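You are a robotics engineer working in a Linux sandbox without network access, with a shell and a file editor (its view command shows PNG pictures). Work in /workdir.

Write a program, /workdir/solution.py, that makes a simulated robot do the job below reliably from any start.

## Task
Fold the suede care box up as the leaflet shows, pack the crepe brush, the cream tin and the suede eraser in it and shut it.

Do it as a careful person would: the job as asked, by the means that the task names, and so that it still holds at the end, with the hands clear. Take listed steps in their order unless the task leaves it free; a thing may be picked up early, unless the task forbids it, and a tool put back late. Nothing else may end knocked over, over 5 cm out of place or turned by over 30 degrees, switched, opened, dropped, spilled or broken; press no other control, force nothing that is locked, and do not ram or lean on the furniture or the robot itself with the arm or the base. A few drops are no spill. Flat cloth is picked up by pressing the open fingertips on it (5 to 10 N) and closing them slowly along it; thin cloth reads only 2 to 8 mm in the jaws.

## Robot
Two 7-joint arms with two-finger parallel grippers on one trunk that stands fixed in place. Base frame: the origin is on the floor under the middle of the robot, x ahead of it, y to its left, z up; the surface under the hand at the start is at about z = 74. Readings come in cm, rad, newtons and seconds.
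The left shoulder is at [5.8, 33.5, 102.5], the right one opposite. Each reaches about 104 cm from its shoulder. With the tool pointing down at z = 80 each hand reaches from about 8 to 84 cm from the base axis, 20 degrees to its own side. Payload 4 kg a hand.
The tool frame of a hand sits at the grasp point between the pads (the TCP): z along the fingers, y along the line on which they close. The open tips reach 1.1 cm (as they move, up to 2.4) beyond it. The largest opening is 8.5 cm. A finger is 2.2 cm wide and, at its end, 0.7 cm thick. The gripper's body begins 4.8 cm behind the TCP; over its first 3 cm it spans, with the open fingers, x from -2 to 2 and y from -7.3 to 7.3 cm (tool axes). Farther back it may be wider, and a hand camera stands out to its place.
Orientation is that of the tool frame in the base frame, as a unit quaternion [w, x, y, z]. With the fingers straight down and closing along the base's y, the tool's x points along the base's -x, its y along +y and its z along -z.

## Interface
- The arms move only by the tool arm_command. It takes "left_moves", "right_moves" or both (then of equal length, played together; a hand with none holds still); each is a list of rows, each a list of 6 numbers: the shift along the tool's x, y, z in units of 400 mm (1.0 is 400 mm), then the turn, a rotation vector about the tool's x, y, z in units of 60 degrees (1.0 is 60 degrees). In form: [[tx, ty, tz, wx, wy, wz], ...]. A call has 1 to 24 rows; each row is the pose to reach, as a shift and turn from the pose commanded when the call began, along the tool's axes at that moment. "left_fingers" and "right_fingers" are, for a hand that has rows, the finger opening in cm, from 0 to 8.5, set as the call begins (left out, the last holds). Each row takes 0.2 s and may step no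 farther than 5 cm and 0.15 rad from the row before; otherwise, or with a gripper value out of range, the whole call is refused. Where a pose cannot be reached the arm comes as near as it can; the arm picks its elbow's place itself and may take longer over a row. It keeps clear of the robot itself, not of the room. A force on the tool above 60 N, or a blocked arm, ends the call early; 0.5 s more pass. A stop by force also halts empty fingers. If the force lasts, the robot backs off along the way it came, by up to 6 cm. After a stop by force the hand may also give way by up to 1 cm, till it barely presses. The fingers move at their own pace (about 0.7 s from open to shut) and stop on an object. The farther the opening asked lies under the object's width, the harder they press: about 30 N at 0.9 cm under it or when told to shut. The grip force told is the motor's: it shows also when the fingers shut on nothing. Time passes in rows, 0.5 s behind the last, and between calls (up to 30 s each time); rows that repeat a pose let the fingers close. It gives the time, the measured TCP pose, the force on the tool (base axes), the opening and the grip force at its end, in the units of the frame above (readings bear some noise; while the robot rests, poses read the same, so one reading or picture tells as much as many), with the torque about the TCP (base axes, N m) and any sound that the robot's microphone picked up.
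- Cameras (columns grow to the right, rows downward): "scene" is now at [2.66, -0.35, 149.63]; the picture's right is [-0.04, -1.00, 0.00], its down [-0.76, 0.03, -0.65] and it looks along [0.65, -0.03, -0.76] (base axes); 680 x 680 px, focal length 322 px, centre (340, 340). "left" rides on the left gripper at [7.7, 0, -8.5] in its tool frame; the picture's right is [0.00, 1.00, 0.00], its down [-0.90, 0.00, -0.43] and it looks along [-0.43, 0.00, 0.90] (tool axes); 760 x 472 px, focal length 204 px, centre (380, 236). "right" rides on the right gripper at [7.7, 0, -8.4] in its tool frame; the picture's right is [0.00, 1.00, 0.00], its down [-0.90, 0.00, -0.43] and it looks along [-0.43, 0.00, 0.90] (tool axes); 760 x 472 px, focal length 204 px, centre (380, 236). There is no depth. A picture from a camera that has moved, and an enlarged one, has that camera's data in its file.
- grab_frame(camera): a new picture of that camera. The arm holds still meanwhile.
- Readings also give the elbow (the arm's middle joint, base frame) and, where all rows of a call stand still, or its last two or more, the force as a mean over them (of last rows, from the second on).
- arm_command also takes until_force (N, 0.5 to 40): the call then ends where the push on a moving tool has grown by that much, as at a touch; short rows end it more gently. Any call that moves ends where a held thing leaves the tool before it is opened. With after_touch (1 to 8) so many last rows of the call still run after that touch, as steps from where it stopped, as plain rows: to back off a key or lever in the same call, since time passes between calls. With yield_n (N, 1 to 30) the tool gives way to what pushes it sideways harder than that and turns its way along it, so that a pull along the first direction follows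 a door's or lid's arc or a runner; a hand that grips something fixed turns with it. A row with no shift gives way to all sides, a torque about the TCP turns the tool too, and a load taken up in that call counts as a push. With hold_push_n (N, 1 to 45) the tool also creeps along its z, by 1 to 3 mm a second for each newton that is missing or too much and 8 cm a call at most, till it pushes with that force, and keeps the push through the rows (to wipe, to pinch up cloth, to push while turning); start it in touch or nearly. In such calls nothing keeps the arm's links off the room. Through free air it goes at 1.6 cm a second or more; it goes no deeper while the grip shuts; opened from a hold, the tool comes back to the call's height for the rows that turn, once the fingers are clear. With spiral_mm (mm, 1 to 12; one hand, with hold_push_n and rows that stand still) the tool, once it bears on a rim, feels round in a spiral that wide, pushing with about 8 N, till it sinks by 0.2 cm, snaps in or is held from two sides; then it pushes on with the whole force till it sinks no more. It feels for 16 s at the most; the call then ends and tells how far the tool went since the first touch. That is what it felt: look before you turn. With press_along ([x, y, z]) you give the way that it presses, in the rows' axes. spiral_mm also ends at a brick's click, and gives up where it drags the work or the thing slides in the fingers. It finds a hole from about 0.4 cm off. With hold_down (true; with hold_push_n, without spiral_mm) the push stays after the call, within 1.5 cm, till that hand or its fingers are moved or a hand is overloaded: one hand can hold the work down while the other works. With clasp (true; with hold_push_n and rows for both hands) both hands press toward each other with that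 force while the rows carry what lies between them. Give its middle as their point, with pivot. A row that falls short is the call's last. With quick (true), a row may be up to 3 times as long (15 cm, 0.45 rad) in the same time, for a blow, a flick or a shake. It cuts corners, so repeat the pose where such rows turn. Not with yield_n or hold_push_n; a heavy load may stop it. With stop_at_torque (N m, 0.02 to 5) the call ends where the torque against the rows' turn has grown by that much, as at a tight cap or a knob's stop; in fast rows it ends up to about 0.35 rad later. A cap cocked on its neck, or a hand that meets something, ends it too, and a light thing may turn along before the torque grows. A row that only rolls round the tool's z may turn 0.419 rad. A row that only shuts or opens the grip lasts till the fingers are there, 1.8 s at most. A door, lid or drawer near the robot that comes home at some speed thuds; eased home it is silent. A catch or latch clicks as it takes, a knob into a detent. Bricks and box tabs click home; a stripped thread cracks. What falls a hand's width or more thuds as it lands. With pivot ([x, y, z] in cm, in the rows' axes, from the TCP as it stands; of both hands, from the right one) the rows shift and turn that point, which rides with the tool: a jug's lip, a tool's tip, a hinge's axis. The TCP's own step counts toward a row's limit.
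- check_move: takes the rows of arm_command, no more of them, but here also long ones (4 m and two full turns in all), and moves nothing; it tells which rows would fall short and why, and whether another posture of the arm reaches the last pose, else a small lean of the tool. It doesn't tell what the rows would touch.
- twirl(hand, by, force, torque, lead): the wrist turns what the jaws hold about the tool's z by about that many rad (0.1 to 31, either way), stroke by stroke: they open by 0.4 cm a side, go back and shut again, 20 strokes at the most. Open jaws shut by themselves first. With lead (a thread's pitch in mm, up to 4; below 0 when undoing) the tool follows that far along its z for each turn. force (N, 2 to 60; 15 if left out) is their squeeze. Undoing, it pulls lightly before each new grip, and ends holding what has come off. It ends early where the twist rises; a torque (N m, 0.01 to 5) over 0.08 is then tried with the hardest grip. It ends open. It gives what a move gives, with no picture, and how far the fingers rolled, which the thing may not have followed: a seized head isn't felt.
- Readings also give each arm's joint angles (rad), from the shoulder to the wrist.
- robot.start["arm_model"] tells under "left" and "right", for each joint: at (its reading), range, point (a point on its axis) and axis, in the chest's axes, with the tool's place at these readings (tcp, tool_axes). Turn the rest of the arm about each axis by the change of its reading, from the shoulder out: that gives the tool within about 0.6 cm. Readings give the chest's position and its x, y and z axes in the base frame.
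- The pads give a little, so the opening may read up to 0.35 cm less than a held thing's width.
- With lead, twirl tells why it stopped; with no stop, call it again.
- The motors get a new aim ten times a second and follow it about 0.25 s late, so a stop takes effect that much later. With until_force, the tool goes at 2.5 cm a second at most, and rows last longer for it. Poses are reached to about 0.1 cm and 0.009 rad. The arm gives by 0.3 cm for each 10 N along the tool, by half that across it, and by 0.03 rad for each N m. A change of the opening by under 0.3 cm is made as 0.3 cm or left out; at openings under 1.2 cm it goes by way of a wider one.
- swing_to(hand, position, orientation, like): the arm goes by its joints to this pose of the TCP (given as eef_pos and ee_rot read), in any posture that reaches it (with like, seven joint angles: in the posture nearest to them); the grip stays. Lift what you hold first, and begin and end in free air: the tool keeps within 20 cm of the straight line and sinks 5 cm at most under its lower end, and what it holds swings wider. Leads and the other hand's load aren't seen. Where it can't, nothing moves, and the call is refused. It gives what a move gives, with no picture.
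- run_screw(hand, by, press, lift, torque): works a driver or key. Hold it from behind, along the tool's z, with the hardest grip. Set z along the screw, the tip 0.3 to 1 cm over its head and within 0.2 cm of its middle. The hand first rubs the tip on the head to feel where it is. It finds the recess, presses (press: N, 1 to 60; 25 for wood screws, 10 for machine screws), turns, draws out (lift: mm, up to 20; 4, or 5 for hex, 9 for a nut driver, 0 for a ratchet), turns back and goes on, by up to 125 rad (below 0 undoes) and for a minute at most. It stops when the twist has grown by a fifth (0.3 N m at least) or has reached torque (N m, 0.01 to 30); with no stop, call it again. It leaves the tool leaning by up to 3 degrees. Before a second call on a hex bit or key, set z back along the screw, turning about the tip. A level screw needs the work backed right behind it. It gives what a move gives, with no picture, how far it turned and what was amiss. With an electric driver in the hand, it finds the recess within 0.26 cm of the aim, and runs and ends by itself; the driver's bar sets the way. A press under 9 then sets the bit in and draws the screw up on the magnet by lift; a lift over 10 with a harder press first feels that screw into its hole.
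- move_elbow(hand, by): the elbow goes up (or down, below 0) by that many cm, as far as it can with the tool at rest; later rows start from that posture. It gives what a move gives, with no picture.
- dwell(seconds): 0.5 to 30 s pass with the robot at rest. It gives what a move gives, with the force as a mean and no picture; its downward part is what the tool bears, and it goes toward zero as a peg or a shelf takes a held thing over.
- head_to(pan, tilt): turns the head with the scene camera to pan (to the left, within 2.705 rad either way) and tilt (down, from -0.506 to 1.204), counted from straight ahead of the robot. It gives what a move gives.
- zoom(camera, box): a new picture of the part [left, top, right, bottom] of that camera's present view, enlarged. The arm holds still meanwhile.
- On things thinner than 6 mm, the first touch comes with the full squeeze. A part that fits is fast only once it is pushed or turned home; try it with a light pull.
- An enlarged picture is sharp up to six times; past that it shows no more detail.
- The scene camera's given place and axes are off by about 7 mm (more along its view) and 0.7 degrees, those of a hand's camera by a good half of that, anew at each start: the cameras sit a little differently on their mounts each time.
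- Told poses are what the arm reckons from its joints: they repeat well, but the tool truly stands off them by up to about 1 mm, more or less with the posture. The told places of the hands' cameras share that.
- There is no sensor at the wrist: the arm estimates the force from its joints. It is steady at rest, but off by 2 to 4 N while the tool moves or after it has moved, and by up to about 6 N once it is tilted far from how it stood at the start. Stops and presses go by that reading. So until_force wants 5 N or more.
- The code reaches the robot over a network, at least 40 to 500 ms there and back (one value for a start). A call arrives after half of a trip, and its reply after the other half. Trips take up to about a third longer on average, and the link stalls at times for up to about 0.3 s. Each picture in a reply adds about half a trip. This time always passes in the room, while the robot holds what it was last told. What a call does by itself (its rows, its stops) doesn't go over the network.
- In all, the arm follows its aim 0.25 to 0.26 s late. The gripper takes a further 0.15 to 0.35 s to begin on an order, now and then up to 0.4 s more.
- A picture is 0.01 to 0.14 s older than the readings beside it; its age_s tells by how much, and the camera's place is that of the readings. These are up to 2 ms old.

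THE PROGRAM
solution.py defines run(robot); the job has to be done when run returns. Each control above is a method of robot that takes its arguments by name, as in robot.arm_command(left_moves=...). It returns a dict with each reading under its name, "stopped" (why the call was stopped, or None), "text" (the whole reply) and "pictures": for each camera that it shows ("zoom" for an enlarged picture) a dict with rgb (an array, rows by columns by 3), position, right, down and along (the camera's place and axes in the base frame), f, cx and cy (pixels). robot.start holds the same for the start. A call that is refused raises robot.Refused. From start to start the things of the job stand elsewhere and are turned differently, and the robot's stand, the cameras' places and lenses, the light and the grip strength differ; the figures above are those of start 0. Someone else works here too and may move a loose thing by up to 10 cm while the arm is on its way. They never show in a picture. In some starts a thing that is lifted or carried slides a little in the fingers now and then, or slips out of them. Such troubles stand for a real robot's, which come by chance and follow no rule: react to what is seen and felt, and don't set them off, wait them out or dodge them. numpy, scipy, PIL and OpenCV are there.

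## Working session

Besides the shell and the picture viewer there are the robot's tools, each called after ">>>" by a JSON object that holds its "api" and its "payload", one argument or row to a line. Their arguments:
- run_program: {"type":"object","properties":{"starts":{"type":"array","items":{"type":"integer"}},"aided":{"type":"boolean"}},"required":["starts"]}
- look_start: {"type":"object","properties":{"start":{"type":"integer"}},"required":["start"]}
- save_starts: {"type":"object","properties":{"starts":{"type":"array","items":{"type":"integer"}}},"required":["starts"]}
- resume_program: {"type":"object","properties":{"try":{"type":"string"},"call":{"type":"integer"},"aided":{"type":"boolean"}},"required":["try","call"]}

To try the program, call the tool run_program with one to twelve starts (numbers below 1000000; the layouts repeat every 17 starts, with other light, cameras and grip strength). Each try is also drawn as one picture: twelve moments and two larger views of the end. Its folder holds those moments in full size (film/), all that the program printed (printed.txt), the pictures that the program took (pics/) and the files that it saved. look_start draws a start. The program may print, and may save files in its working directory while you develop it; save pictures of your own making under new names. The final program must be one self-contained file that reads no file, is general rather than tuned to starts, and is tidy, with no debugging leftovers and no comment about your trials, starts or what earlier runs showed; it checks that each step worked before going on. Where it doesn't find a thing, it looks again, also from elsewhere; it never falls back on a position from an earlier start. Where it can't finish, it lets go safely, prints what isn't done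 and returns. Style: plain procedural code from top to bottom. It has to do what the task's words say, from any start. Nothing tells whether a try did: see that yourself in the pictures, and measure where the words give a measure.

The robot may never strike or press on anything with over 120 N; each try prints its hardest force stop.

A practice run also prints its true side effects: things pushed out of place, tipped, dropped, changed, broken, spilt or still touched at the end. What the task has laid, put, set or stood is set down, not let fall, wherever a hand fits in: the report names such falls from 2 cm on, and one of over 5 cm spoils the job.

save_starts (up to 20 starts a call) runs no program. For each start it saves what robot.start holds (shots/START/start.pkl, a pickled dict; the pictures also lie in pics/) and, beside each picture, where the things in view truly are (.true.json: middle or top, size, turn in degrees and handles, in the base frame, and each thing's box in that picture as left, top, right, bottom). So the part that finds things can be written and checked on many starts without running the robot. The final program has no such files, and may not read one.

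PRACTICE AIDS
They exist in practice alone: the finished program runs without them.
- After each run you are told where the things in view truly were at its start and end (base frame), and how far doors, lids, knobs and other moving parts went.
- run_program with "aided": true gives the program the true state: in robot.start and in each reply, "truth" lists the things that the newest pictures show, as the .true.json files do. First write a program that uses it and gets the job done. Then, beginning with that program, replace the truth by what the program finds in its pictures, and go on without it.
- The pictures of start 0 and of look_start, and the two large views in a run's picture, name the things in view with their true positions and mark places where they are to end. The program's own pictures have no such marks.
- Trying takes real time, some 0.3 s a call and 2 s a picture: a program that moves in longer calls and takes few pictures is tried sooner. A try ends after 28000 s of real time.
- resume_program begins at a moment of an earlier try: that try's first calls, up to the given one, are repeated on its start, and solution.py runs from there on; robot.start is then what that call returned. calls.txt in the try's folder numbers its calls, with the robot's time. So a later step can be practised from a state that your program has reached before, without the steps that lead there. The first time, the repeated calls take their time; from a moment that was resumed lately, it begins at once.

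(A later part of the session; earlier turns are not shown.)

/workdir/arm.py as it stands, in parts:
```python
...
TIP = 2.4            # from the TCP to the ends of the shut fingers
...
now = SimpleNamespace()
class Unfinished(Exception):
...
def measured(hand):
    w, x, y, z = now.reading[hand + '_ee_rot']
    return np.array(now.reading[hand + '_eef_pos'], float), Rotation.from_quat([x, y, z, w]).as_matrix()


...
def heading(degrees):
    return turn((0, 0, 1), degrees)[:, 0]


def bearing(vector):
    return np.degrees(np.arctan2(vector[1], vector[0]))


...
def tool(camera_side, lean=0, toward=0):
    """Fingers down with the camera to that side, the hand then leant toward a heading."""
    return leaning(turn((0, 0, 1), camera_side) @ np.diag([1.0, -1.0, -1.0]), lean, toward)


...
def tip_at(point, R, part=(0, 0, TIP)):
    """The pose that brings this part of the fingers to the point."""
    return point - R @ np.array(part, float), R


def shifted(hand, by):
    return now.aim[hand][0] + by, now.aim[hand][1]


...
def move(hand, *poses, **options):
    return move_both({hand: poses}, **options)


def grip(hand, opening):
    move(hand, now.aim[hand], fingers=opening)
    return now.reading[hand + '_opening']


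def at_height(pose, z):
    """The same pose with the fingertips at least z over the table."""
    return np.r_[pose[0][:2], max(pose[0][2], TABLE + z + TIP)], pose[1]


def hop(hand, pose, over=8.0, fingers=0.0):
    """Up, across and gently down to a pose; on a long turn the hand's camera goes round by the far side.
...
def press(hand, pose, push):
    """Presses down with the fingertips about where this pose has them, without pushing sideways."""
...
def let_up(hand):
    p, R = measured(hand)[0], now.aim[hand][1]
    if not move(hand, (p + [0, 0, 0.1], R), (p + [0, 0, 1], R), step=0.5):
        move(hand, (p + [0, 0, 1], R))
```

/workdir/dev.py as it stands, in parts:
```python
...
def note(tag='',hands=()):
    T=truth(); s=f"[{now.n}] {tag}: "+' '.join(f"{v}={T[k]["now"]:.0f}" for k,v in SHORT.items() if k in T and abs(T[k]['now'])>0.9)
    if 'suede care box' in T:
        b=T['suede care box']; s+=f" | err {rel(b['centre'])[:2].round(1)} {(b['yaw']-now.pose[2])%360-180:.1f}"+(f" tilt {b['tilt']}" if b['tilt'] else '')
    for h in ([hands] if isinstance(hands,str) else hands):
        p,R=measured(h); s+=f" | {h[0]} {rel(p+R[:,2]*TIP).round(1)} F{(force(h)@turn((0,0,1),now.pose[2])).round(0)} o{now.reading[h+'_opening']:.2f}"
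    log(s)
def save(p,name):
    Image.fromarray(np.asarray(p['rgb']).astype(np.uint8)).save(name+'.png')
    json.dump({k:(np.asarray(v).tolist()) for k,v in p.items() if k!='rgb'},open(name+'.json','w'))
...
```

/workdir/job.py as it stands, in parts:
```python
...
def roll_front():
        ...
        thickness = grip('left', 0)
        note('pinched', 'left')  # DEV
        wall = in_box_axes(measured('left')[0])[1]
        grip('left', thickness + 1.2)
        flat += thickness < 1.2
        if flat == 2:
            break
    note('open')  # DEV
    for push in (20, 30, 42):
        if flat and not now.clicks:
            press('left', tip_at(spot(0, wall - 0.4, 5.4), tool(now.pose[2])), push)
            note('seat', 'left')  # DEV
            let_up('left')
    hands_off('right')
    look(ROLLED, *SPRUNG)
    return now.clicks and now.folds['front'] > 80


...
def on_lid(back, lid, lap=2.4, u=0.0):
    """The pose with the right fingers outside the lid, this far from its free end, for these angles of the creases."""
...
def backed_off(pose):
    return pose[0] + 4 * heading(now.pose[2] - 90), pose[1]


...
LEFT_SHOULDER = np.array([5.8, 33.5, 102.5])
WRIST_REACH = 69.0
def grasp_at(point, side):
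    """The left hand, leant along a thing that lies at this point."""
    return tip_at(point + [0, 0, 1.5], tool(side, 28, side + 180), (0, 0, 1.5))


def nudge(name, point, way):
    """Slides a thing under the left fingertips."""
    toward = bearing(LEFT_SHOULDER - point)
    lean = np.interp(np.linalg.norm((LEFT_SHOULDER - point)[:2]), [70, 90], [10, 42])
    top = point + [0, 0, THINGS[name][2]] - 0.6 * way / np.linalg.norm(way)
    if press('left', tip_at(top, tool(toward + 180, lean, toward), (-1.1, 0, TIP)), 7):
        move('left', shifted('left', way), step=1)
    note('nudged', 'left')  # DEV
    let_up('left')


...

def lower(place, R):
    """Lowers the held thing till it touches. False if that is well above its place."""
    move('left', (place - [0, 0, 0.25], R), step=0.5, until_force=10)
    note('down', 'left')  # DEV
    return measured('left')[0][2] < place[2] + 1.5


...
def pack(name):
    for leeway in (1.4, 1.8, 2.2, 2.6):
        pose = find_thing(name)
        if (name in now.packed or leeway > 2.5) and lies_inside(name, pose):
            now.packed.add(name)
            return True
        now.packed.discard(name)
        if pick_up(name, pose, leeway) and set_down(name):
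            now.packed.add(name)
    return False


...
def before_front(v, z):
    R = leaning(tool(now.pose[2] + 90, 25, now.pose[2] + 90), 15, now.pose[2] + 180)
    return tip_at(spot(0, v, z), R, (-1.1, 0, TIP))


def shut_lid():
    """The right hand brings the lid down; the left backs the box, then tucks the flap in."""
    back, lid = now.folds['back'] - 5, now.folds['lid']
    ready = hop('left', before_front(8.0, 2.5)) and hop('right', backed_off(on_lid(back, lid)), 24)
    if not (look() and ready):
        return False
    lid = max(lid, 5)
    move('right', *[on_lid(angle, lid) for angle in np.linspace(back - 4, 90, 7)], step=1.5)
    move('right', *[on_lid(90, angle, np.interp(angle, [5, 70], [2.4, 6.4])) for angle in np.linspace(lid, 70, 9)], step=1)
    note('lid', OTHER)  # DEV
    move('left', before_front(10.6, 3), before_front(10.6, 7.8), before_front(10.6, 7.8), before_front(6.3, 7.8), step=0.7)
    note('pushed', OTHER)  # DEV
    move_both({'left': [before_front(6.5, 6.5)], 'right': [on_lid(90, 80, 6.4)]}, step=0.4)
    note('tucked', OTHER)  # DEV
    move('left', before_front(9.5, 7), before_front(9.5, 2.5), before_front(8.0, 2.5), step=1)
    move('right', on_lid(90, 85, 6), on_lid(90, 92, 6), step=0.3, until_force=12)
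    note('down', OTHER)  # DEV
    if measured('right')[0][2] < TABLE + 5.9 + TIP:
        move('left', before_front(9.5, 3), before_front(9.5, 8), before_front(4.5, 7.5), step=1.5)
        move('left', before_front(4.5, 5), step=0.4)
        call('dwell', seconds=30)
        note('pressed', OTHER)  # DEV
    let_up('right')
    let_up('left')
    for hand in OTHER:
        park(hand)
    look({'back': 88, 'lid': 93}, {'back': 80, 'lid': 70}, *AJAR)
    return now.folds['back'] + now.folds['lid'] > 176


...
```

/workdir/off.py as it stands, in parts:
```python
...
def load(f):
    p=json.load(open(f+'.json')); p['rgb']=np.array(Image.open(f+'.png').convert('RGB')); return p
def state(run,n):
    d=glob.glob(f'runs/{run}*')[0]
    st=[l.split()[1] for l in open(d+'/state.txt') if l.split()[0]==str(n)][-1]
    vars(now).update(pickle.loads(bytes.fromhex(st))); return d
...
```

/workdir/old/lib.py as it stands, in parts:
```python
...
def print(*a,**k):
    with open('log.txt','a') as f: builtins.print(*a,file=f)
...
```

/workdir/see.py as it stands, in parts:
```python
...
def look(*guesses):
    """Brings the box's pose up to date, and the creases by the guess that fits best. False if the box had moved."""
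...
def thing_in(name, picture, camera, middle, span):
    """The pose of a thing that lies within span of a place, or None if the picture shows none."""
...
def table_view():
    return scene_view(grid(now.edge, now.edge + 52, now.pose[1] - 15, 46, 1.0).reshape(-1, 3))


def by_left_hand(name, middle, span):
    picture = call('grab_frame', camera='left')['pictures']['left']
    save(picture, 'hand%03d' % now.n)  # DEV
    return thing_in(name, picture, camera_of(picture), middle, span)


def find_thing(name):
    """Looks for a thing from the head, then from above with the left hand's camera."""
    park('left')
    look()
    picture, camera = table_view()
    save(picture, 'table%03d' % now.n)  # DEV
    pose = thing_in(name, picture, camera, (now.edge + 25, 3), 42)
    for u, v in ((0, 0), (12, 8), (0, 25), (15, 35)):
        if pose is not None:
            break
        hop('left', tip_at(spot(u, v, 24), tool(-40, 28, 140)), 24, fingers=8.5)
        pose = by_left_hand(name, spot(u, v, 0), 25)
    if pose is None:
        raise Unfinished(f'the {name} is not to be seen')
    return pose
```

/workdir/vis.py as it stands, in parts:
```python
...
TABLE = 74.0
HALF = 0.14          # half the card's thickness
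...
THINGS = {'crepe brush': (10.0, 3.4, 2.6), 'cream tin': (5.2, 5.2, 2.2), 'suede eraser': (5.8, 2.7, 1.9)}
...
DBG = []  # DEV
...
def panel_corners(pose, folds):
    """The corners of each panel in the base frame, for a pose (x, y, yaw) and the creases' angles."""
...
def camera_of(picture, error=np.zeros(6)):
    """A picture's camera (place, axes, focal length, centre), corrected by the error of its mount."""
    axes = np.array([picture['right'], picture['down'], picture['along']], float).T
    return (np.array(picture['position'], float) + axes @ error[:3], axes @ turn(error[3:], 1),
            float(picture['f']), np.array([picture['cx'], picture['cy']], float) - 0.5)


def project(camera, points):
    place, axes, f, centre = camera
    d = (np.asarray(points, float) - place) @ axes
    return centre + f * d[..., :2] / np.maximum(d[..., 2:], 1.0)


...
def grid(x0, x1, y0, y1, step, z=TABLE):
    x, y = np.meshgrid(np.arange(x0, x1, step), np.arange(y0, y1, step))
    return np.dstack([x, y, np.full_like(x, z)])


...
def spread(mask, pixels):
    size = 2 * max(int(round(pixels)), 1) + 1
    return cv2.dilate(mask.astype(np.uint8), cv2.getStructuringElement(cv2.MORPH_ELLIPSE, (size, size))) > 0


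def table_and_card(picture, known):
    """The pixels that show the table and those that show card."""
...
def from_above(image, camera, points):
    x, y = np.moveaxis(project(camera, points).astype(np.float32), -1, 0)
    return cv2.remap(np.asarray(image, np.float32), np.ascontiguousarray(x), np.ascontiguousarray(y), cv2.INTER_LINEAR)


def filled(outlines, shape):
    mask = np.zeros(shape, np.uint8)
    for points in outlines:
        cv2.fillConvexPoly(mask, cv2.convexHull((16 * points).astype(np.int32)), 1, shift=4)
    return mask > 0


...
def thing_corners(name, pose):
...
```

```bash
cd /workdir && cat dev.py end.py final.py mk.py brief.py odd.py; ls; ls runs | tail -20
```

```text
import pickle, json, builtins
from PIL import Image
np.set_printoptions(suppress=True,precision=2,linewidth=200)
SHORT={'right side':'SL','left side':'SR','right front ear':'FEL','left front ear':'FER','right back ear':'BEL','left back ear':'BER','front wall':'FW','wall top':'WT','inner wall':'IW','back wall':'BW','lid':'Lid','lid flap':'Flap','right lid wing':'WL','left lid wing':'WR'}
class Abort(Exception): pass
def log(*a):
    with open('log.txt','a') as f: builtins.print(*a,file=f)
def truth(): return {t['name'].replace('suede care box ',''):t for t in now.reading.get('truth',[])}
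def rel(p): return (np.array(p)-spot(0,0,0))@turn((0,0,1),now.pose[2])
def note(tag='',hands=()):
    T=truth(); s=f"[{now.n}] {tag}: "+' '.join(f"{v}={T[k]["now"]:.0f}" for k,v in SHORT.items() if k in T and abs(T[k]['now'])>0.9)
    if 'suede care box' in T:
        b=T['suede care box']; s+=f" | err {rel(b['centre'])[:2].round(1)} {(b['yaw']-now.pose[2])%360-180:.1f}"+(f" tilt {b['tilt']}" if b['tilt'] else '')
    for h in ([hands] if isinstance(hands,str) else hands):
        p,R=measured(h); s+=f" | {h[0]} {rel(p+R[:,2]*TIP).round(1)} F{(force(h)@turn((0,0,1),now.pose[2])).round(0)} o{now.reading[h+'_opening']:.2f}"
    log(s)
def save(p,name):
    Image.fromarray(np.asarray(p['rgb']).astype(np.uint8)).save(name+'.png')
    json.dump({k:(np.asarray(v).tolist()) for k,v in p.items() if k!='rgb'},open(name+'.json','w'))
def snap(name='',c=None,half=14):
    p,_=box_view() if c is None else scene_view(np.array([spot(*c)+[0,half,0],spot(*c)-[0,half,0]])); save(p,'s%03d_'%now.n+name)
def hsnap(h): save(call('grab_frame',camera=h)['pictures'][h],'s%03d_'%now.n+h)
def seen(share,pose,folds):
    picture,camera=now.view
    save(picture,'raw%03d'%now.n); im=np.ascontiguousarray(picture['rgb']).astype(np.uint8)
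    for pts in panel_corners(pose,{**now.folds,**folds}).values(): cv2.polylines(im,[cv2.convexHull((project(camera,pts)*8).astype(np.int32))],True,(0,255,255),1,cv2.LINE_AA,3)
    Image.fromarray(im).save('s%03d_look.png'%now.n)
    old=now.pose; now.pose=pose
    note(f"look {share:.2f} d{(pose-old).round(1)} "+' '.join(f"{''.join(w[0] for w in k.split()) if ' ' in k else k}={v:.0f}" for k,v in folds.items())); now.pose=old
def thing_note(name,score,pose):
    t=truth().get(name)
    log(f"[{now.n}]   {name} {score:.2f} {pose.round(1)} rel{rel([*pose[:2],74])[:2].round(1)}"+(f" err {(pose[:2]-t['centre'][:2]).round(1)} {(pose[2]-t['yaw']+90)%180-90:.0f} z{t['centre'][2]} tilt{t['tilt']}" if t else ''))
def dump():
    d={k:v for k,v in vars(now).items() if k not in('robot','reading','wide','view')}
    d['reading']={k:v for k,v in now.reading.items() if k not in('pictures','text','arm_model')}
    if hasattr(now,'wide'): d['wide']={**now.wide,'rgb':np.zeros((680,0))}
    with open('state.txt','a') as f: f.write(f'{now.n} '+pickle.dumps(d).hex()+'\n')
plain_call=call
def call(control,**kw):
    dump(); now.n+=1; r=plain_call(control,**kw)
    for l in r['text'].split('\n'):
        if l and not l.startswith(('stops so','clock','left_','right_','chest','head pan','left joints allow','right joints allow')) and control not in('zoom','grab_frame'): log(f'   <{now.n}>',l[:200])
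    if ABORT and (r.get('stopped') and ('blocked' in r['text'] or 'passed its limit' in r['text']) or 'out of reach' in r['text']): raise Abort
    return r
def dev(robot):
    now.robot=robot; now.reading=dict(robot.start); now.n=0; now.clicks=0; now.packed=set(); now.aim={h:measured(h) for h in OTHER}
    if STATE: vars(now).update(min((pickle.loads(bytes.fromhex(s)) for s in STATE.split()),key=lambda d:sum(np.abs(np.array(d['reading'][k])-robot.start[k]).sum() for k in('left_joint angles','right_joint angles'))))
def steps(a=0,b=99):
    for i,(what,step,*args) in list(enumerate(STEPS))[a:b]:
        for k in range(4):
            log(f'## {i} {what} (from call {now.n})'+' RETRY'*k)
            if step(*args): break
        else: log('GAVE UP'); return
    log('ALL DONE')


def let_go():
    """Sets down whatever is held and takes both hands clear."""
    for hand in OTHER:
        now.aim[hand] = measured(hand)
        opening = now.reading[hand + '_opening']
        if now.reading[hand + '_finger_force'] > 5 and opening > 0.1:
            move(hand, shifted(hand, [0, 0, -8]), step=0.5, until_force=8)
            grip(hand, opening + 1.5)
        park(hand)


def run(robot):
    now.robot, now.reading, now.clicks, now.packed = robot, dict(robot.start), 0, set()
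    now.aim = {hand: measured(hand) for hand in OTHER}
    for done, (_, step, *arguments) in enumerate(STEPS):
        try:
            if not any(step(*arguments) for _ in range(4)):
                raise Unfinished('a step failed its check four times')
        except (Unfinished, robot.Refused) as trouble:
            print(f'Stopped, as {trouble}. Not done:', '; '.join(what for what, *_ in STEPS[done:]))
            let_go()
            return
    print('The box is folded, packed and shut.')
import re,ast
doc='''"""Folds the suede care box, packs the brush, the tin and the eraser in it and shuts it.

The blank is slid so that each panel in turn overhangs the table's edge, where a finger gets under it
while the other hand holds the box down. A model of the box is fitted to the head's pictures before
and after each step. Lengths are in cm and angles in degrees; u runs across the box, v toward its front.
"""
'''
src=doc+''.join(l for f in('vis','arm','see','job','end') for l in open(f+'.py') if not l.rstrip().endswith('# DEV'))
ast.parse(src); open('solution.py','w').write(src)
print(len(src.splitlines()),'lines; longest',max(map(len,src.splitlines())),[w for w in('DBG','note(','log(f','save(','truth') if w in src])
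"mk.py [RUN CALL] < body"
import sys,glob,textwrap,os
st=[]
for r,c in zip(sys.argv[1::2],sys.argv[2::2]):
    d=sorted(glob.glob(f'runs/{r}*'),key=len)[0]
    st.append([l.split()[1] for l in open(d+'/state.txt') if l.split()[0]==c][-1])
st=' '.join(st)
body=textwrap.indent(sys.stdin.read(),'        ')
src=''.join(open(f+'.py').read() for f in('vis','arm','see','job','dev'))
open('solution.py','w').write(src+f"\nSTATE='{st}'\nABORT={os.environ.get('ABORT',1)}\ndef run(robot):\n    dev(robot)\n    try:\n{body}\n    except (Unfinished,robot.Refused) as e: log('UNFINISHED',e)\n    except Abort: snap('abort',(0,-5,8),30); note('abort',OTHER)\n    dump()\n")
compile(open('solution.py').read(),'s','exec')
"brief.py [RUNPREFIX] [FROM] [TO]: log with unchanged truth angles left out"
import sys,glob,re
ds=sorted(glob.glob('runs/*')); a=sys.argv[1:]+[None]*3
d=ds[-1] if a[0] in(None,'-') else sorted([x for x in ds if x[5:].startswith(a[0])],key=len)[0]
last={}; n=0
for l in open(d+'/log.txt'):
    def f(m):
        k,v=m.group(1),int(m.group(2))
        if abs(last.get(k,0)-v)<3: return ''
        last[k]=v; return m.group(0)
    l=re.sub(r' ([A-Z][A-Za-z]+)=(-?\d+)',f,l.rstrip()); l=re.sub(r'\. ?(?=[ \]])','',l); l=re.sub(r' +',' ',l).replace('[ ','[').replace('-0 ','0 ').replace(' o0.00','')
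    m=re.search(r'\| err \[(\S+) (\S+) ?\] (\S+)',l)
    if m and abs(float(m[1]))<.25 and abs(float(m[2]))<.25 and abs(float(m[3]))<1.1: l=l.replace(m[0],'')
    m=re.match(r' ?[\[<](\d+)',l) or re.search(r'from call (\d+)',l)
    if m: n=int(m[1])
    if int(a[1] or 0)<=n<=int(a[2] or 9999): print(l)
print(''.join(open(d+'/printed.txt').readlines()[-5:]))
"odd.py RUN...: only the unusual lines of each log"
import sys,glob,re,subprocess
for r in sys.argv[1:]:
    d=sorted(glob.glob(f'runs/{r}*'),key=len)[0]; print('=====',d); head=''
    L=subprocess.run(['python3','brief.py',r],capture_output=True,text=True).stdout.splitlines()
    for l in L:
        if l.startswith('##'):
            head=l
            if 'RETRY' in l: print(l); head=''
            continue
        m=re.search(r'look (\S+) d\[(\S+) (\S+) (\S+?) ?\]',l); F=[abs(float(x)) for f in re.findall(r'F\[([^]]*)\]',l) for x in f.split()]
        e=re.search(r'err \[(\S+) (\S+?) ?\] (\S+)',l); t=re.search(r'(brush|tin|eraser) (\S+) \[',l)
        odd=(m and (float(m[1])<.8 or max(abs(float(m[2])),abs(float(m[3])))>1.4)) or (e and (max(abs(float(e[1])),abs(float(e[2])))>(1 if t else .45) or not t and abs(float(e[3]))>2.5)) or (t and float(t[2])<1.5) or (F and max(F)>(17 if 'roll' in l else 27)) or (l.lstrip().startswith('<') and 'click' not in l and not('left the tool' in l and 'roll' in last)) or re.search('DONE|GAVE|UNFIN|refused|Error|nudged|tilt [1-9]',l)
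        if not l.lstrip().startswith('<'): last=l
        if odd:
            if head: print(head); head=''
            print(l[:150])

arm.py
brief.py
dev.py
end.py
final.py
job.py
last.sh
mk.py
odd.py
off.py
old
ortho.py
pics
rim.py
runs
see.py
sheet.py
shots
solution.py
start0
t1.py
t2.py
t3.py
v
vis.py
053_start13
054_start1
054_start11
054_start13
054_start5
055_start11
056_start17
056_start19
056_start20
056_start21
056_start23
056_start25
056_start26
056_start27
057_start19
057_start26
057_start29
057_start31
057_start32
057_start33
```

```bash
cd /workdir && python3 brief.py 057_start29 370 450; ls runs/057_start29 | grep -E 'table|hand' | head -20; ls shots | head -50
```

```text
[374] look 1.00 d[-0.1 0 -0.2] back=42 lid=3:
## 15 pack the crepe brush (from call 374)
[377] look 1.00 d[0 0 -0.1] :
[378] crepe brush 1.71 [79.4 33.5 81] rel[-2.4 47.9]
[382] nudged: | l [-12 43.5 2.9] F[3 3 6]
[386] look 1.00 d[0 0 0.1] :
[387] crepe brush 1.56 [68 33.5 120] rel[-12.7 43.2]
[391] crepe brush 1.73 [69.3 33.8 120] rel[-11.7 44]
 <393> stopped in row 8 (left hand): the force on the tool changed by as much as was asked; the commanded pose now lies on the row's line, as far along as the tool got
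[396] look 1.00 d[0 0 -0] :
[397] crepe brush 1.55 [68 33.5 120] rel[-12.7 43.2]
[401] crepe brush 1.76 [69.3 33.8 120] rel[-11.7 44]
 <403> stopped in row 8 (left hand): the force on the tool changed by as much as was asked; the commanded pose now lies on the row's line, as far along as the tool got
[406] look 1.00 d[0 0 -0] :
[407] crepe brush 1.56 [68.1 33.4 120] rel[-12.6 43.1]
[411] crepe brush 1.75 [69.2 34 120] rel[-11.9 44.1]
 <413> stopped in row 8 (left hand): the force on the tool changed by as much as was asked; the commanded pose now lies on the row's line, as far along as the tool got
## 15 pack the crepe brush (from call 413) RETRY
[416] look 1.00 d[0 0 0] :
[417] crepe brush 1.55 [68.1 33.4 120] rel[-12.6 43.1]
[421] crepe brush 1.75 [69.2 33.9 120] rel[-11.8 44]
 <423> stopped in row 8 (left hand): the force on the tool changed by as much as was asked; the commanded pose now lies on the row's line, as far along as the tool got
[426] look 1.00 d[0 0 0] :
[427] crepe brush 1.56 [68.1 33.4 120] rel[-12.6 43.1]
[431] crepe brush 1.75 [69.2 34 120] rel[-11.8 44.1]
 <433> stopped in row 8 (left hand): the force on the tool changed by as much as was asked; the commanded pose now lies on the row's line, as far along as the tool got
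[436] look 1.00 d[0 0 0] :
[437] crepe brush 1.55 [68.1 33.4 120] rel[-12.6 43.1]
[441] crepe brush 1.74 [69.4 33.7 120] rel[-11.5 43.9]
 <443> stopped in row 8 (left hand): the force on the tool changed by as much as was asked; the commanded pose now lies on the row's line, as far along as the tool got
[446] look 1.00 d[0 0 -0] :
[447] crepe brush 1.55 [68.1 33.4 120] rel[-12.6 43.1]

hand391.json
hand391.png
hand401.json
hand401.png
hand411.json
hand411.png
hand421.json
hand421.png
hand431.json
hand431.png
hand441.json
hand441.png
hand451.json
hand451.png
hand461.json
hand461.png
hand471.json
hand471.png
hand481.json
hand481.png
0
1
10
11
12
13
14
15
16
2
3
4
5
6
7
8
9
```

```bash
cd /workdir && python3 - <<'E'
import json,glob,numpy as np
for s in range(17):
    fs=glob.glob(f'shots/{s}/**/*scene*.true.json',recursive=True)
    if not fs: print(s,'none'); continue
    T=json.load(open(fs[0]))
    T=T if isinstance(T,list) else T.get('things',T)
    o=[]
    for t in T:
        if t['name'] in('crepe brush','cream tin','suede eraser','suede care box') or 'leaflet' in t['name']:
            o.append(f"{t['name'].split()[-1]} {np.round(t['centre'][:2],0)} {t['yaw']:.0f}")
    print(s,' | '.join(o))
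E
```

```text
0 box [ 64. -15.] 179 | brush [80. 19.] 26 | tin [75.  9.] 177 | eraser [64. 21.] -138
1 box [ 62. -25.] 178 | brush [73.  2.] -142 | tin [87. 11.] -35 | eraser [53. -1.] -130
2 box [ 63. -14.] -178 | brush [66. 25.] -1 | tin [63. 12.] 102 | eraser [53. 10.] 9
3 box [ 63. -21.] 168 | brush [49. 13.] -159 | tin [62.  4.] 90 | eraser [52.  2.] -59
4 box [62. -9.] 157 | brush [89. 11.] 163 | tin [68. 25.] 178 | eraser [54. 20.] 46
5 box [ 70. -15.] 148 | brush [70. 25.] -11 | tin [54. 21.] -64 | eraser [58.  3.] 80
6 box [58. -2.] 167 | brush [75. 19.] -165 | tin [68. 30.] 36 | eraser [82. -2.] 172
7 box [64. -6.] 165 | brush [91. 24.] 52 | tin [78. 17.] 68 | eraser [68. 21.] 151
8 box [ 66. -26.] 166 | brush [65.  3.] 103 | tin [52.  4.] -150 | eraser [57. 15.] -91
9 box [ 61. -16.] -178 | brush [84.  2.] 105 | tin [69. 26.] 131 | eraser [53. 19.] -159
10 box [ 64. -10.] 169 | brush [50. 14.] 157 | tin [65. 15.] 18 | eraser [56. 27.] 47
11 box [ 65. -22.] -157 | brush [86. 10.] 164 | tin [68. 19.] 83 | eraser [62.  8.] -145
12 box [64.  4.] 179 | brush [80. 34.] 84 | tin [71. 31.] 43 | eraser [63. 28.] -54
13 box [ 58. -24.] -179 | brush [55.  3.] 91 | tin [83.  6.] -2 | eraser [64.  5.] -16
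14 box [ 65. -18.] 148 | brush [72. 14.] -38 | tin [81. 22.] 7 | eraser [53. 25.] 104
15 box [ 65. -24.] 175 | brush [89. 15.] -110 | tin [66. -1.] 88 | eraser [60.  8.] -31
16 box [ 66. -23.] -159 | brush [73.  4.] 167 | tin [67. 17.] 52 | eraser [58. 10.] 78
```

```bash
cd /workdir && python3 - <<'E'
from PIL import Image
import glob
d='runs/057_start29/'
fs=[d+'table378.png',d+'table387.png',d+'hand391.png']
ims=[Image.open(f).convert('RGB') for f in fs]
ims=[i.resize((int(i.width*560/i.height),560)) for i in ims]
W=sum(i.width for i in ims); o=Image.new('RGB',(W,560)); x=0
for i in ims: o.paste(i,(x,0)); x+=i.width
o.save('v/a.png')
E
```

```text
(no output)
```

View /workdir/v/a.png

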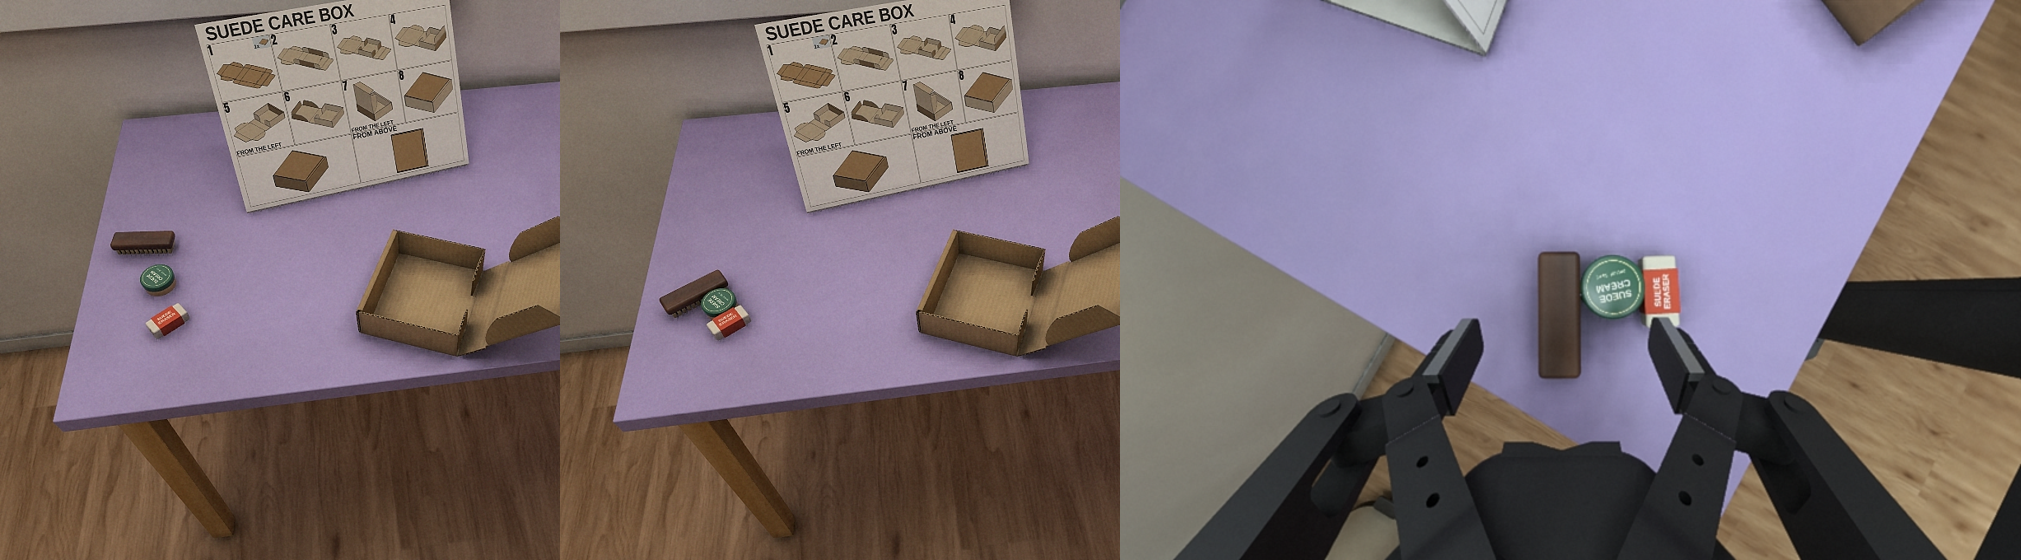

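```bash
cd /workdir && for s in 19 26 29 31 32 33; do echo "== $s"; python3 brief.py 057_start$s | sed -n '/## 8/,/## 9/p' | grep -E 'pinched|seat|click|open|look.*front' ; done; for s in 19 26 31 32 33; do echo "== $s"; python3 brief.py 057_start$s | sed -n '/## 15/,/## 19/p' | grep -E 'brush|tin|eraser' | grep -v '##' | awk '{print $1,$3,$4,$5,$6,$7}' | tr '\n' ';'; echo; done
```

```text
== 19
## 8 roll the inner wall over and seat its tabs (from call 193)
[221] pinched: | l [-0.9 7.7 1.3] F[1 2 -2] o0.95
[223] pinched: | l [-1 7.7 1.6] F[0 2 0] o0.95
[224] open:
 <228> heard: click, click
[230] seat: | l [0 7.2 5.3] F[1 0 19]
[236] look 1.00 d[-0.1 0.2 -0] front=90 top=82 inner=98 ls=89 rs=91 lfe=90 rfe=90:
== 26
## 8 roll the inner wall over and seat its tabs (from call 193)
[222] pinched: | l [-1 7.6 1.6] F[-1 2 -0] o0.97
 <223> heard: click, click
[224] pinched: | l [-1 7.6 1.6] F[0 0 -0] o0.97
[225] open:
[231] look 1.00 d[-0.2 0.2 -0.8] front=91 top=82 inner=98 ls=89 rs=92 lfe=90 rfe=90:
== 29
## 8 roll the inner wall over and seat its tabs (from call 191)
[219] pinched: | l [-1 7.7 1.5] F[3 2 -2] o1.16
 <221> heard: click, click
[221] pinched: | l [-1.1 7.8 1.5] F[2 3 3] o0.95
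[222] open:
[228] look 1.00 d[-0.1 0.3 0.3] front=89 top=82 inner=98 ls=88 rs=91 lfe=90 rfe=90:
== 31
## 8 roll the inner wall over and seat its tabs (from call 196)
[223] pinched: | l [-0.9 7.6 1.3] F[0 2 -2] o0.91
[225] pinched: | l [-1 7.6 1.2] F[-1 0 0] o0.97
[226] open:
 <230> heard: click, click
[231] seat: | l [0.1 7 5.3] F[-2 1 17]
[237] look 1.00 d[-0.1 0.1 0.1] front=89 top=82 inner=98 ls=89 rs=91 lfe=90 rfe=90:
== 32
## 8 roll the inner wall over and seat its tabs (from call 199)
[229] pinched: | l [-1 7.6 1.6] F[0 -1 1] o0.96
[231] pinched: | l [-1 7.6 1.7] F[1 3 1] o0.96
[232] open:
 <236> heard: click, click
[238] seat: | l [0 7 5.3] F[1 0 19]
[244] look 1.00 d[0.1 0.1 -0.4] front=92 top=82 inner=98 ls=89 rs=92 lfe=90 rfe=90:
== 33
## 8 roll the inner wall over and seat its tabs (from call 190)
[218] pinched: | l [-0.9 7.6 1.4] F[3 0 -2] o0.96
[220] pinched: | l [-1 7.6 1.5] F[0 5 -1] o0.96
[221] open:
 <225> heard: click, click
[226] seat: | l [0 7.1 5.3] F[2 5 16]
[232] look 1.00 d[0.1 0.2 -0.4] front=90 top=82 inner=98 ls=89 rs=91 lfe=90 rfe=90:
== 19
[386] brush 1.75 [65.5 24.5 3];[390] brush 1.75 [65.9 25 0];[393] brush 1.59 [66.8 25.1 3];[397] brush 1.75 [65.3 24.5 3];[401] brush 1.76 [65.9 25 0];[404] brush 1.60 [66.5 25 -3];[415] brush 1.54 [56.3 -16.5 159];[417] tin 1.93 [62.5 11.3 45];[421] tin 1.89 [63.2 11.7 -12];[424] tin 1.75 [63.3 11.5 111];[435] tin 1.79 [60.8 -11.4 45];[437] eraser 1.70 [52.7 9.7 9];[441] eraser 1.74 [53.4 10.3 9];[444] eraser 1.66 [53.1 10.2 9];[455] eraser 1.61 [53.9 -9.8 156];[457] brush 1.57 [56.5 -16.6 159];[459] tin 1.77 [61.1 -11.4 45];[461] eraser 1.61 [53.9 -9.8 156];
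== 26
[382] brush 1.71 [83.2 2.1 105];[393] brush 1.72 [74.1 5.9 96];[397] brush 1.90 [74.8 6.2 99];[400] brush 1.83 [74.8 6 96];[411] brush 1.51 [54.8 -18.7 159];[413] tin 1.92 [69 25.6 90];[417] tin 2.04 [69.2 26.2 -9];[420] tin 2.02 [69.2 26.2 114];[431] tin 1.77 [60.9 -14.3 57];[433] eraser 1.73 [52.7 18.5 21];[437] eraser 1.70 [52.7 19 21];[440] eraser 1.73 [52.8 19 21];[451] eraser 1.63 [54.1 -12.6 156];[453] brush 1.52 [55.1 -18.8 159];[455] tin 1.76 [61.3 -14.4 54];[457] eraser 1.62 [54.1 -12.6 156];
== 31
[387] brush 1.68 [70.9 14.3 147];[391] brush 2.02 [71.6 14.5 141];[394] brush 2.02 [71.7 14.4 144];[405] brush 1.53 [56.1 -15.6 159];[407] tin 1.90 [80.6 21.8 138];[411] tin 2.09 [81.5 22 45];[414] tin 2.06 [81.5 22 75];[425] tin 1.80 [61.3 -10.7 42];[427] eraser 1.67 [52.6 25.1 105];[431] eraser 1.71 [53.3 25.4 105];[434] eraser 1.74 [53.3 25.4 105];[445] eraser 1.52 [53.5 -8.6 156];[447] brush 1.55 [56 -15.7 159];[449] tin 1.79 [61.2 -10.7 42];[451] eraser 1.51 [53.5 -8.6 156];
== 32
[396] brush 1.65 [88.4 15.3 69];[406] brush 1.70 [66.4 19.5 48];[410] brush 2.02 [67 20.5 51];[413] brush 1.96 [67 20.5 51];[424] brush 1.54 [56.6 -23.1 159];[426] tin 1.91 [65.4 -0.8 33];[430] tin 2.10 [66.3 -0.4 36];[433] tin 2.10 [66.3 -0.4 78];[444] tin 1.75 [61.1 -18 33];[446] eraser 1.66 [59.8 8.1 150];[450] eraser 1.81 [60.6 8.7 147];[453] eraser 1.69 [60.6 8.7 150];[464] eraser 1.60 [53.9 -16.2 153];[466] brush 1.54 [56.6 -23.1 159];[468] tin 1.75 [61 -18 33];[470] eraser 1.59 [53.9 -16.2 153];
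== 33
[384] brush 1.71 [73.1 4.3 171];[388] brush 1.96 [72.8 4.5 168];[391] brush 1.97 [72.8 4.4 168];[402] brush 1.50 [61 -18.1 159];[404] tin 1.93 [66.7 16.9 102];[408] tin 2.03 [66.5 17.2 12];[411] tin 2.02 [66.5 17.1 3];[422] tin 1.76 [66.4 -13.5 57];[424] eraser 1.64 [57.6 9.8 78];[429] eraser 1.70 [57.6 9.9 78];[432] eraser 1.65 [57.5 10 78];[443] eraser 1.51 [59.7 -11.6 153];[445] brush 1.54 [61.3 -18.2 159];[447] tin 1.75 [66.7 -13.6 54];[449] eraser 1.50 [59.7 -11.6 153];
```

```bash
cd /workdir && mkdir -p old/v5 && cp vis.py arm.py see.py job.py dev.py end.py old/v5/ && python3 - <<'E'
s=open('job.py').read()
s=s.replace("""    for push in (20, 30, 42):
        if flat and not now.clicks:
""","""    for again, push in enumerate((20, 30, 42)):
        if flat and not (again and now.clicks):
""")
s=s.replace("""    ready = hop('left', before_front(8.0, 2.5)) and hop('right', backed_off(on_lid(back, lid)), 24)
    if not (look() and ready):
        return False
""","""    ready = hop('left', before_front(9.5, 2.5)) and hop('right', backed_off(on_lid(back, lid)), 24)
    if not (look() and ready):
        return False
    move('left', before_front(8.0, 2.5), step=0.5)
""")
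a=s.index("def nudge(name"); b=s.index("def lower(place")
s=s[:a]+'''def grasp_for(name, pose, z=0.0):
    """The left hand across the width of a thing that lies so, this far over the table."""
    length, width, _ = THINGS[name]
    point = np.r_[pose[:2], TABLE + z]
    away = bearing(point - LEFT_SHOULDER)
    return grasp_at(point, away if length == width else away + (pose[2] - away + 105) % 180 - 105)


def gap(corners, point):
    """How far a point lies outside the outline of these corners, seen from above."""
    return -cv2.pointPolygonTest(cv2.convexHull(corners[:, :2].astype(np.float32)), point[:2].tolist(), True)


def room(name, pose, neighbours):
    """What is to spare for a grasp: of the arm's reach, or between a finger and the box's walls or a neighbour."""
    place, R = grasp_for(name, pose)
    fingers = np.r_[pose[:2], TABLE] + np.outer([-1, 1], R[:, 1]) * (THINGS[name][1] / 2 + 1.8)
    outlines = [panel_corners(now.pose, {})['floor'], *neighbours]
    return min(WRIST_REACH - np.linalg.norm(place - 31 * R[:, 2] - LEFT_SHOULDER),
               *(abs(gap(outlines[0], finger)) - 1.5 for finger in fingers),
               *(gap(corners, finger) - 1.2 for corners in neighbours for finger in fingers))


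def way_out(name, pose, neighbours):
    """A short slide over bare table that takes a thing to where there is room to grasp it."""
    length, width, _ = THINGS[name]
    park('left')
    picture, camera = table_view()
    own = filled([project(camera, thing_corners(name, pose))], picture['rgb'].shape[:2])
    plane = grid(-40, 40, -40, 40, 0.25) + [*pose[:2], 0]
    bare = from_above(table_and_card(picture, now.hues)[0] | spread(own, 6), camera, plane) > 0.5
    clearance = 0.25 * cv2.distanceTransform(spread(bare, 2).astype(np.uint8), cv2.DIST_L2, 5) - width / 2
    spine = np.outer(np.linspace(-0.5, 0.5, 5), (length - width) * heading(pose[2]))

    def cost(way):
        path = np.linspace(spine, spine + way, round(np.linalg.norm(way)) + 1)
        x, y, _ = np.moveaxis(((path + 40) / 0.25).astype(int), -1, 0)
        tight = np.maximum(2.5 - clearance[y, x].min(1), 0)
        return (0.3 + tight ** 2).sum() + 20 * max(3 - room(name, pose + way, neighbours), 0)
    DBG.append(clearance)  # DEV
    return min((far * heading(angle) for far in range(4, 29, 2) for angle in range(0, 360, 15)), key=cost)


def nudge(name, pose, way, z=0.0):
    """Slides a thing under the left fingertips."""
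    top = np.r_[pose[:2], TABLE + z + THINGS[name][2]] - 0.6 * way / np.linalg.norm(way)
    toward = bearing(LEFT_SHOULDER - top)
    lean = np.interp(np.linalg.norm((LEFT_SHOULDER - top)[:2]), [70, 90], [10, 42])
    if press('left', tip_at(top, tool(toward + 180, lean, toward), (-1.1, 0, TIP)), 7):
        move('left', shifted('left', way), step=1)
    note(f'nudged {way.round()}', 'left')  # DEV
    let_up('left')


def has_moved(name, pose, leeway):
    """Whether the left hand's camera shows the thing away from this pose."""
    near = by_left_hand(name, pose, 16)
    if near is None:
        return False
    turned = abs((near[2] - pose[2] + 90) % 180 - 90) > 14 * leeway and THINGS[name][0] != THINGS[name][1]
    return turned or np.linalg.norm(near[:2] - pose[:2]) > leeway


def pick_up(name, pose, neighbours, leeway):
    """Grips a thing across its width; one that is out of reach or hemmed in is first slid to a better place."""
    width = THINGS[name][1]
    inside = gap(panel_corners(now.pose, {})['floor'], pose) < 0
    if room(name, pose, [] if inside else neighbours) < 0:
        way = 3 * heading(bearing(now.pose - pose)) if inside else way_out(name, pose, neighbours)
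        nudge(name, pose, way, 2 * HALF * inside)
        return False

    place, R = grasp_for(name, pose, 2 * HALF * inside)
    if not hop('left', at_height((place, R), 7.5), fingers=8.5) or has_moved(name, pose, leeway):
        return False
    grip('left', min(width + (1.6 if inside else 2.8), 8.5))
    move('left', (place, R), step=1, until_force=12)
    if measured('left')[0][2] > place[2] + 0.6 or has_moved(name, pose, leeway):
        return False
    held = grip('left', 0)
    note('held', 'left')  # DEV
    if not 1.2 < held < width + 0.8:
        grip('left', min(held + 1.5, 8.5))
        return False
    return True


'''+s[b:]
s=s.replace("""    outlines = [panel_corners(now.pose, {})['floor'], *neighbours]
""","").replace("abs(gap(outlines[0], finger))","abs(gap(panel_corners(now.pose, {})['floor'], finger))")
s=s.replace("        pose = find_thing(name)\n","        pose, neighbours = find_thing(name)\n").replace("pick_up(name, pose, leeway) and","pick_up(name, pose, neighbours, leeway) and")
open('job.py','w').write(s)
s=open('see.py').read()
s=s.replace('''    """Looks for a thing from the head, then from above with the left hand's camera."""''','''    """A thing's pose, from the head or else from the left hand's camera, and the corners of the things near it."""''')
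s=s.replace('''        raise Unfinished(f'the {name} is not to be seen')
    return pose
''','''        raise Unfinished(f'the {name} is not to be seen')
    near = {other: thing_in(other, picture, camera, pose, 30) for other in THINGS.keys() - now.packed - {name}}
    return pose, [thing_corners(other, at) for other, at in near.items() if at is not None]
''')
open('see.py','w').write(s)
E
cat > t4.py <<'E'
import sys,glob,json,pickle,time,numpy as np,cv2
from PIL import Image
src=''.join(open(f+'.py').read() for f in('vis','arm','see','job','dev')); exec(src)
def log(*a): pass
def park(h): pass
def load(f):
    p=json.load(open(f[:-4]+'.json')); p['rgb']=np.array(Image.open(f).convert('RGB')); return p
tiles=[]
for d,k in [('057_start29',0),('057_start29',1),('057_start26',0),('057_start32',0),('054_start11',0),('055_start11',0),('056_start21',0),('056_start17',0),('056_start20',0),('056_start25',0)]+[(x[5:],0) for x in glob.glob('runs/05*_start7')]:
    fs=sorted(glob.glob(f'runs/{d}/table*.png'))
    if len(fs)<=k: continue
    f=fs[k]; n=f[-7:-4]
    st=pickle.loads(bytes.fromhex([l.split()[1] for l in open(f'runs/{d}/state.txt') if l.split()[0]==n][-1])); vars(now).update(st)
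    p=load(f); cam=camera_of(p,now.scene_error); table_view=lambda:(p,cam)
    P={nm:thing_in(nm,p,cam,(now.edge+25,3),42) for nm in THINGS}
    im=p['rgb'].copy(); m=table_and_card(p,now.hues)[0]; im[m]=im[m]*0.7+np.array([0,0,70])
    for nm,pose in P.items():
        if pose is None: continue
        nb=[thing_corners(o,a) for o,a in P.items() if o!=nm and a is not None]
        r=room(nm,pose,nb); w=None; t=time.time()
        if r<0:
            w=way_out(nm,pose,nb)
            cv2.polylines(im,[cv2.convexHull(project(cam,np.vstack([thing_corners(nm,pose),thing_corners(nm,pose+w)])).astype(np.int32))],True,(255,255,0),1)
        print(d,k,nm,pose.round(),round(r,1),None if w is None else w.round(),round(time.time()-t,1))
    tiles.append(cv2.resize(im,(480,480)))
while len(tiles)%4: tiles.append(tiles[0]*0)
Image.fromarray(np.vstack([np.hstack(tiles[i:i+4]) for i in range(0,len(tiles),4)])).save('v/a.png')
E
python3 t4.py
```

```text
057_start29 0 crepe brush [79. 33. 81.] -8.5 [-11. -19.   0.] 0.2
057_start29 0 cream tin [ 71.  30. 117.] 4.2 None 0.0
057_start29 0 suede eraser [ 62.  28. 126.] 2.1 None 0.0
057_start29 1 crepe brush [ 68.  33. 120.] 2.1 None 0.0
057_start29 1 suede eraser [ 62.  28. 120.] 2.1 None 0.0
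057_start26 0 crepe brush [ 83.   2. 105.] -6.3 [-9.  5.  0.] 0.3
057_start26 0 cream tin [69. 26. 90.] 11.7 None 0.0
057_start26 0 suede eraser [53. 18. 21.] 14.1 None 0.0
057_start32 0 crepe brush [88. 15. 69.] -19.2 [-23.   6.   0.] 0.2
057_start32 0 cream tin [65. -1. 33.] 5.2 None 0.0
057_start32 0 suede eraser [ 60.   8. 150.] 5.7 None 0.0
054_start11 0 crepe brush [ 86.  10. 168.] 1.0 None 0.0
054_start11 0 cream tin [ 67.  19. 153.] 3.7 None 0.0
054_start11 0 suede eraser [62.  8. 33.] 7.2 None 0.0
056_start21 0 crepe brush [ 89.  12. 168.] -1.4 [-4.  4.  0.] 0.2
056_start21 0 cream tin [ 68.  25. 138.] 9.4 None 0.0
056_start21 0 suede eraser [53. 20. 45.] 10.1 None 0.0
056_start17 0 crepe brush [79. 19. 24.] 5.4 None 0.0
056_start17 0 cream tin [74.  9. 33.] 0.7 None 0.0
056_start17 0 suede eraser [63. 20. 42.] 7.5 None 0.0
056_start20 0 crepe brush [49. 13. 21.] 4.1 None 0.0
056_start20 0 cream tin [ 62.   4. 123.] 4.7 None 0.0
056_start20 0 suede eraser [ 51.   1. 123.] 4.2 None 0.0
056_start25 0 crepe brush [ 65.   2. 105.] 6.4 None 0.0
056_start25 0 cream tin [51.  3. 57.] 4.1 None 0.0
056_start25 0 suede eraser [56. 15. 90.] 7.4 None 0.0
```

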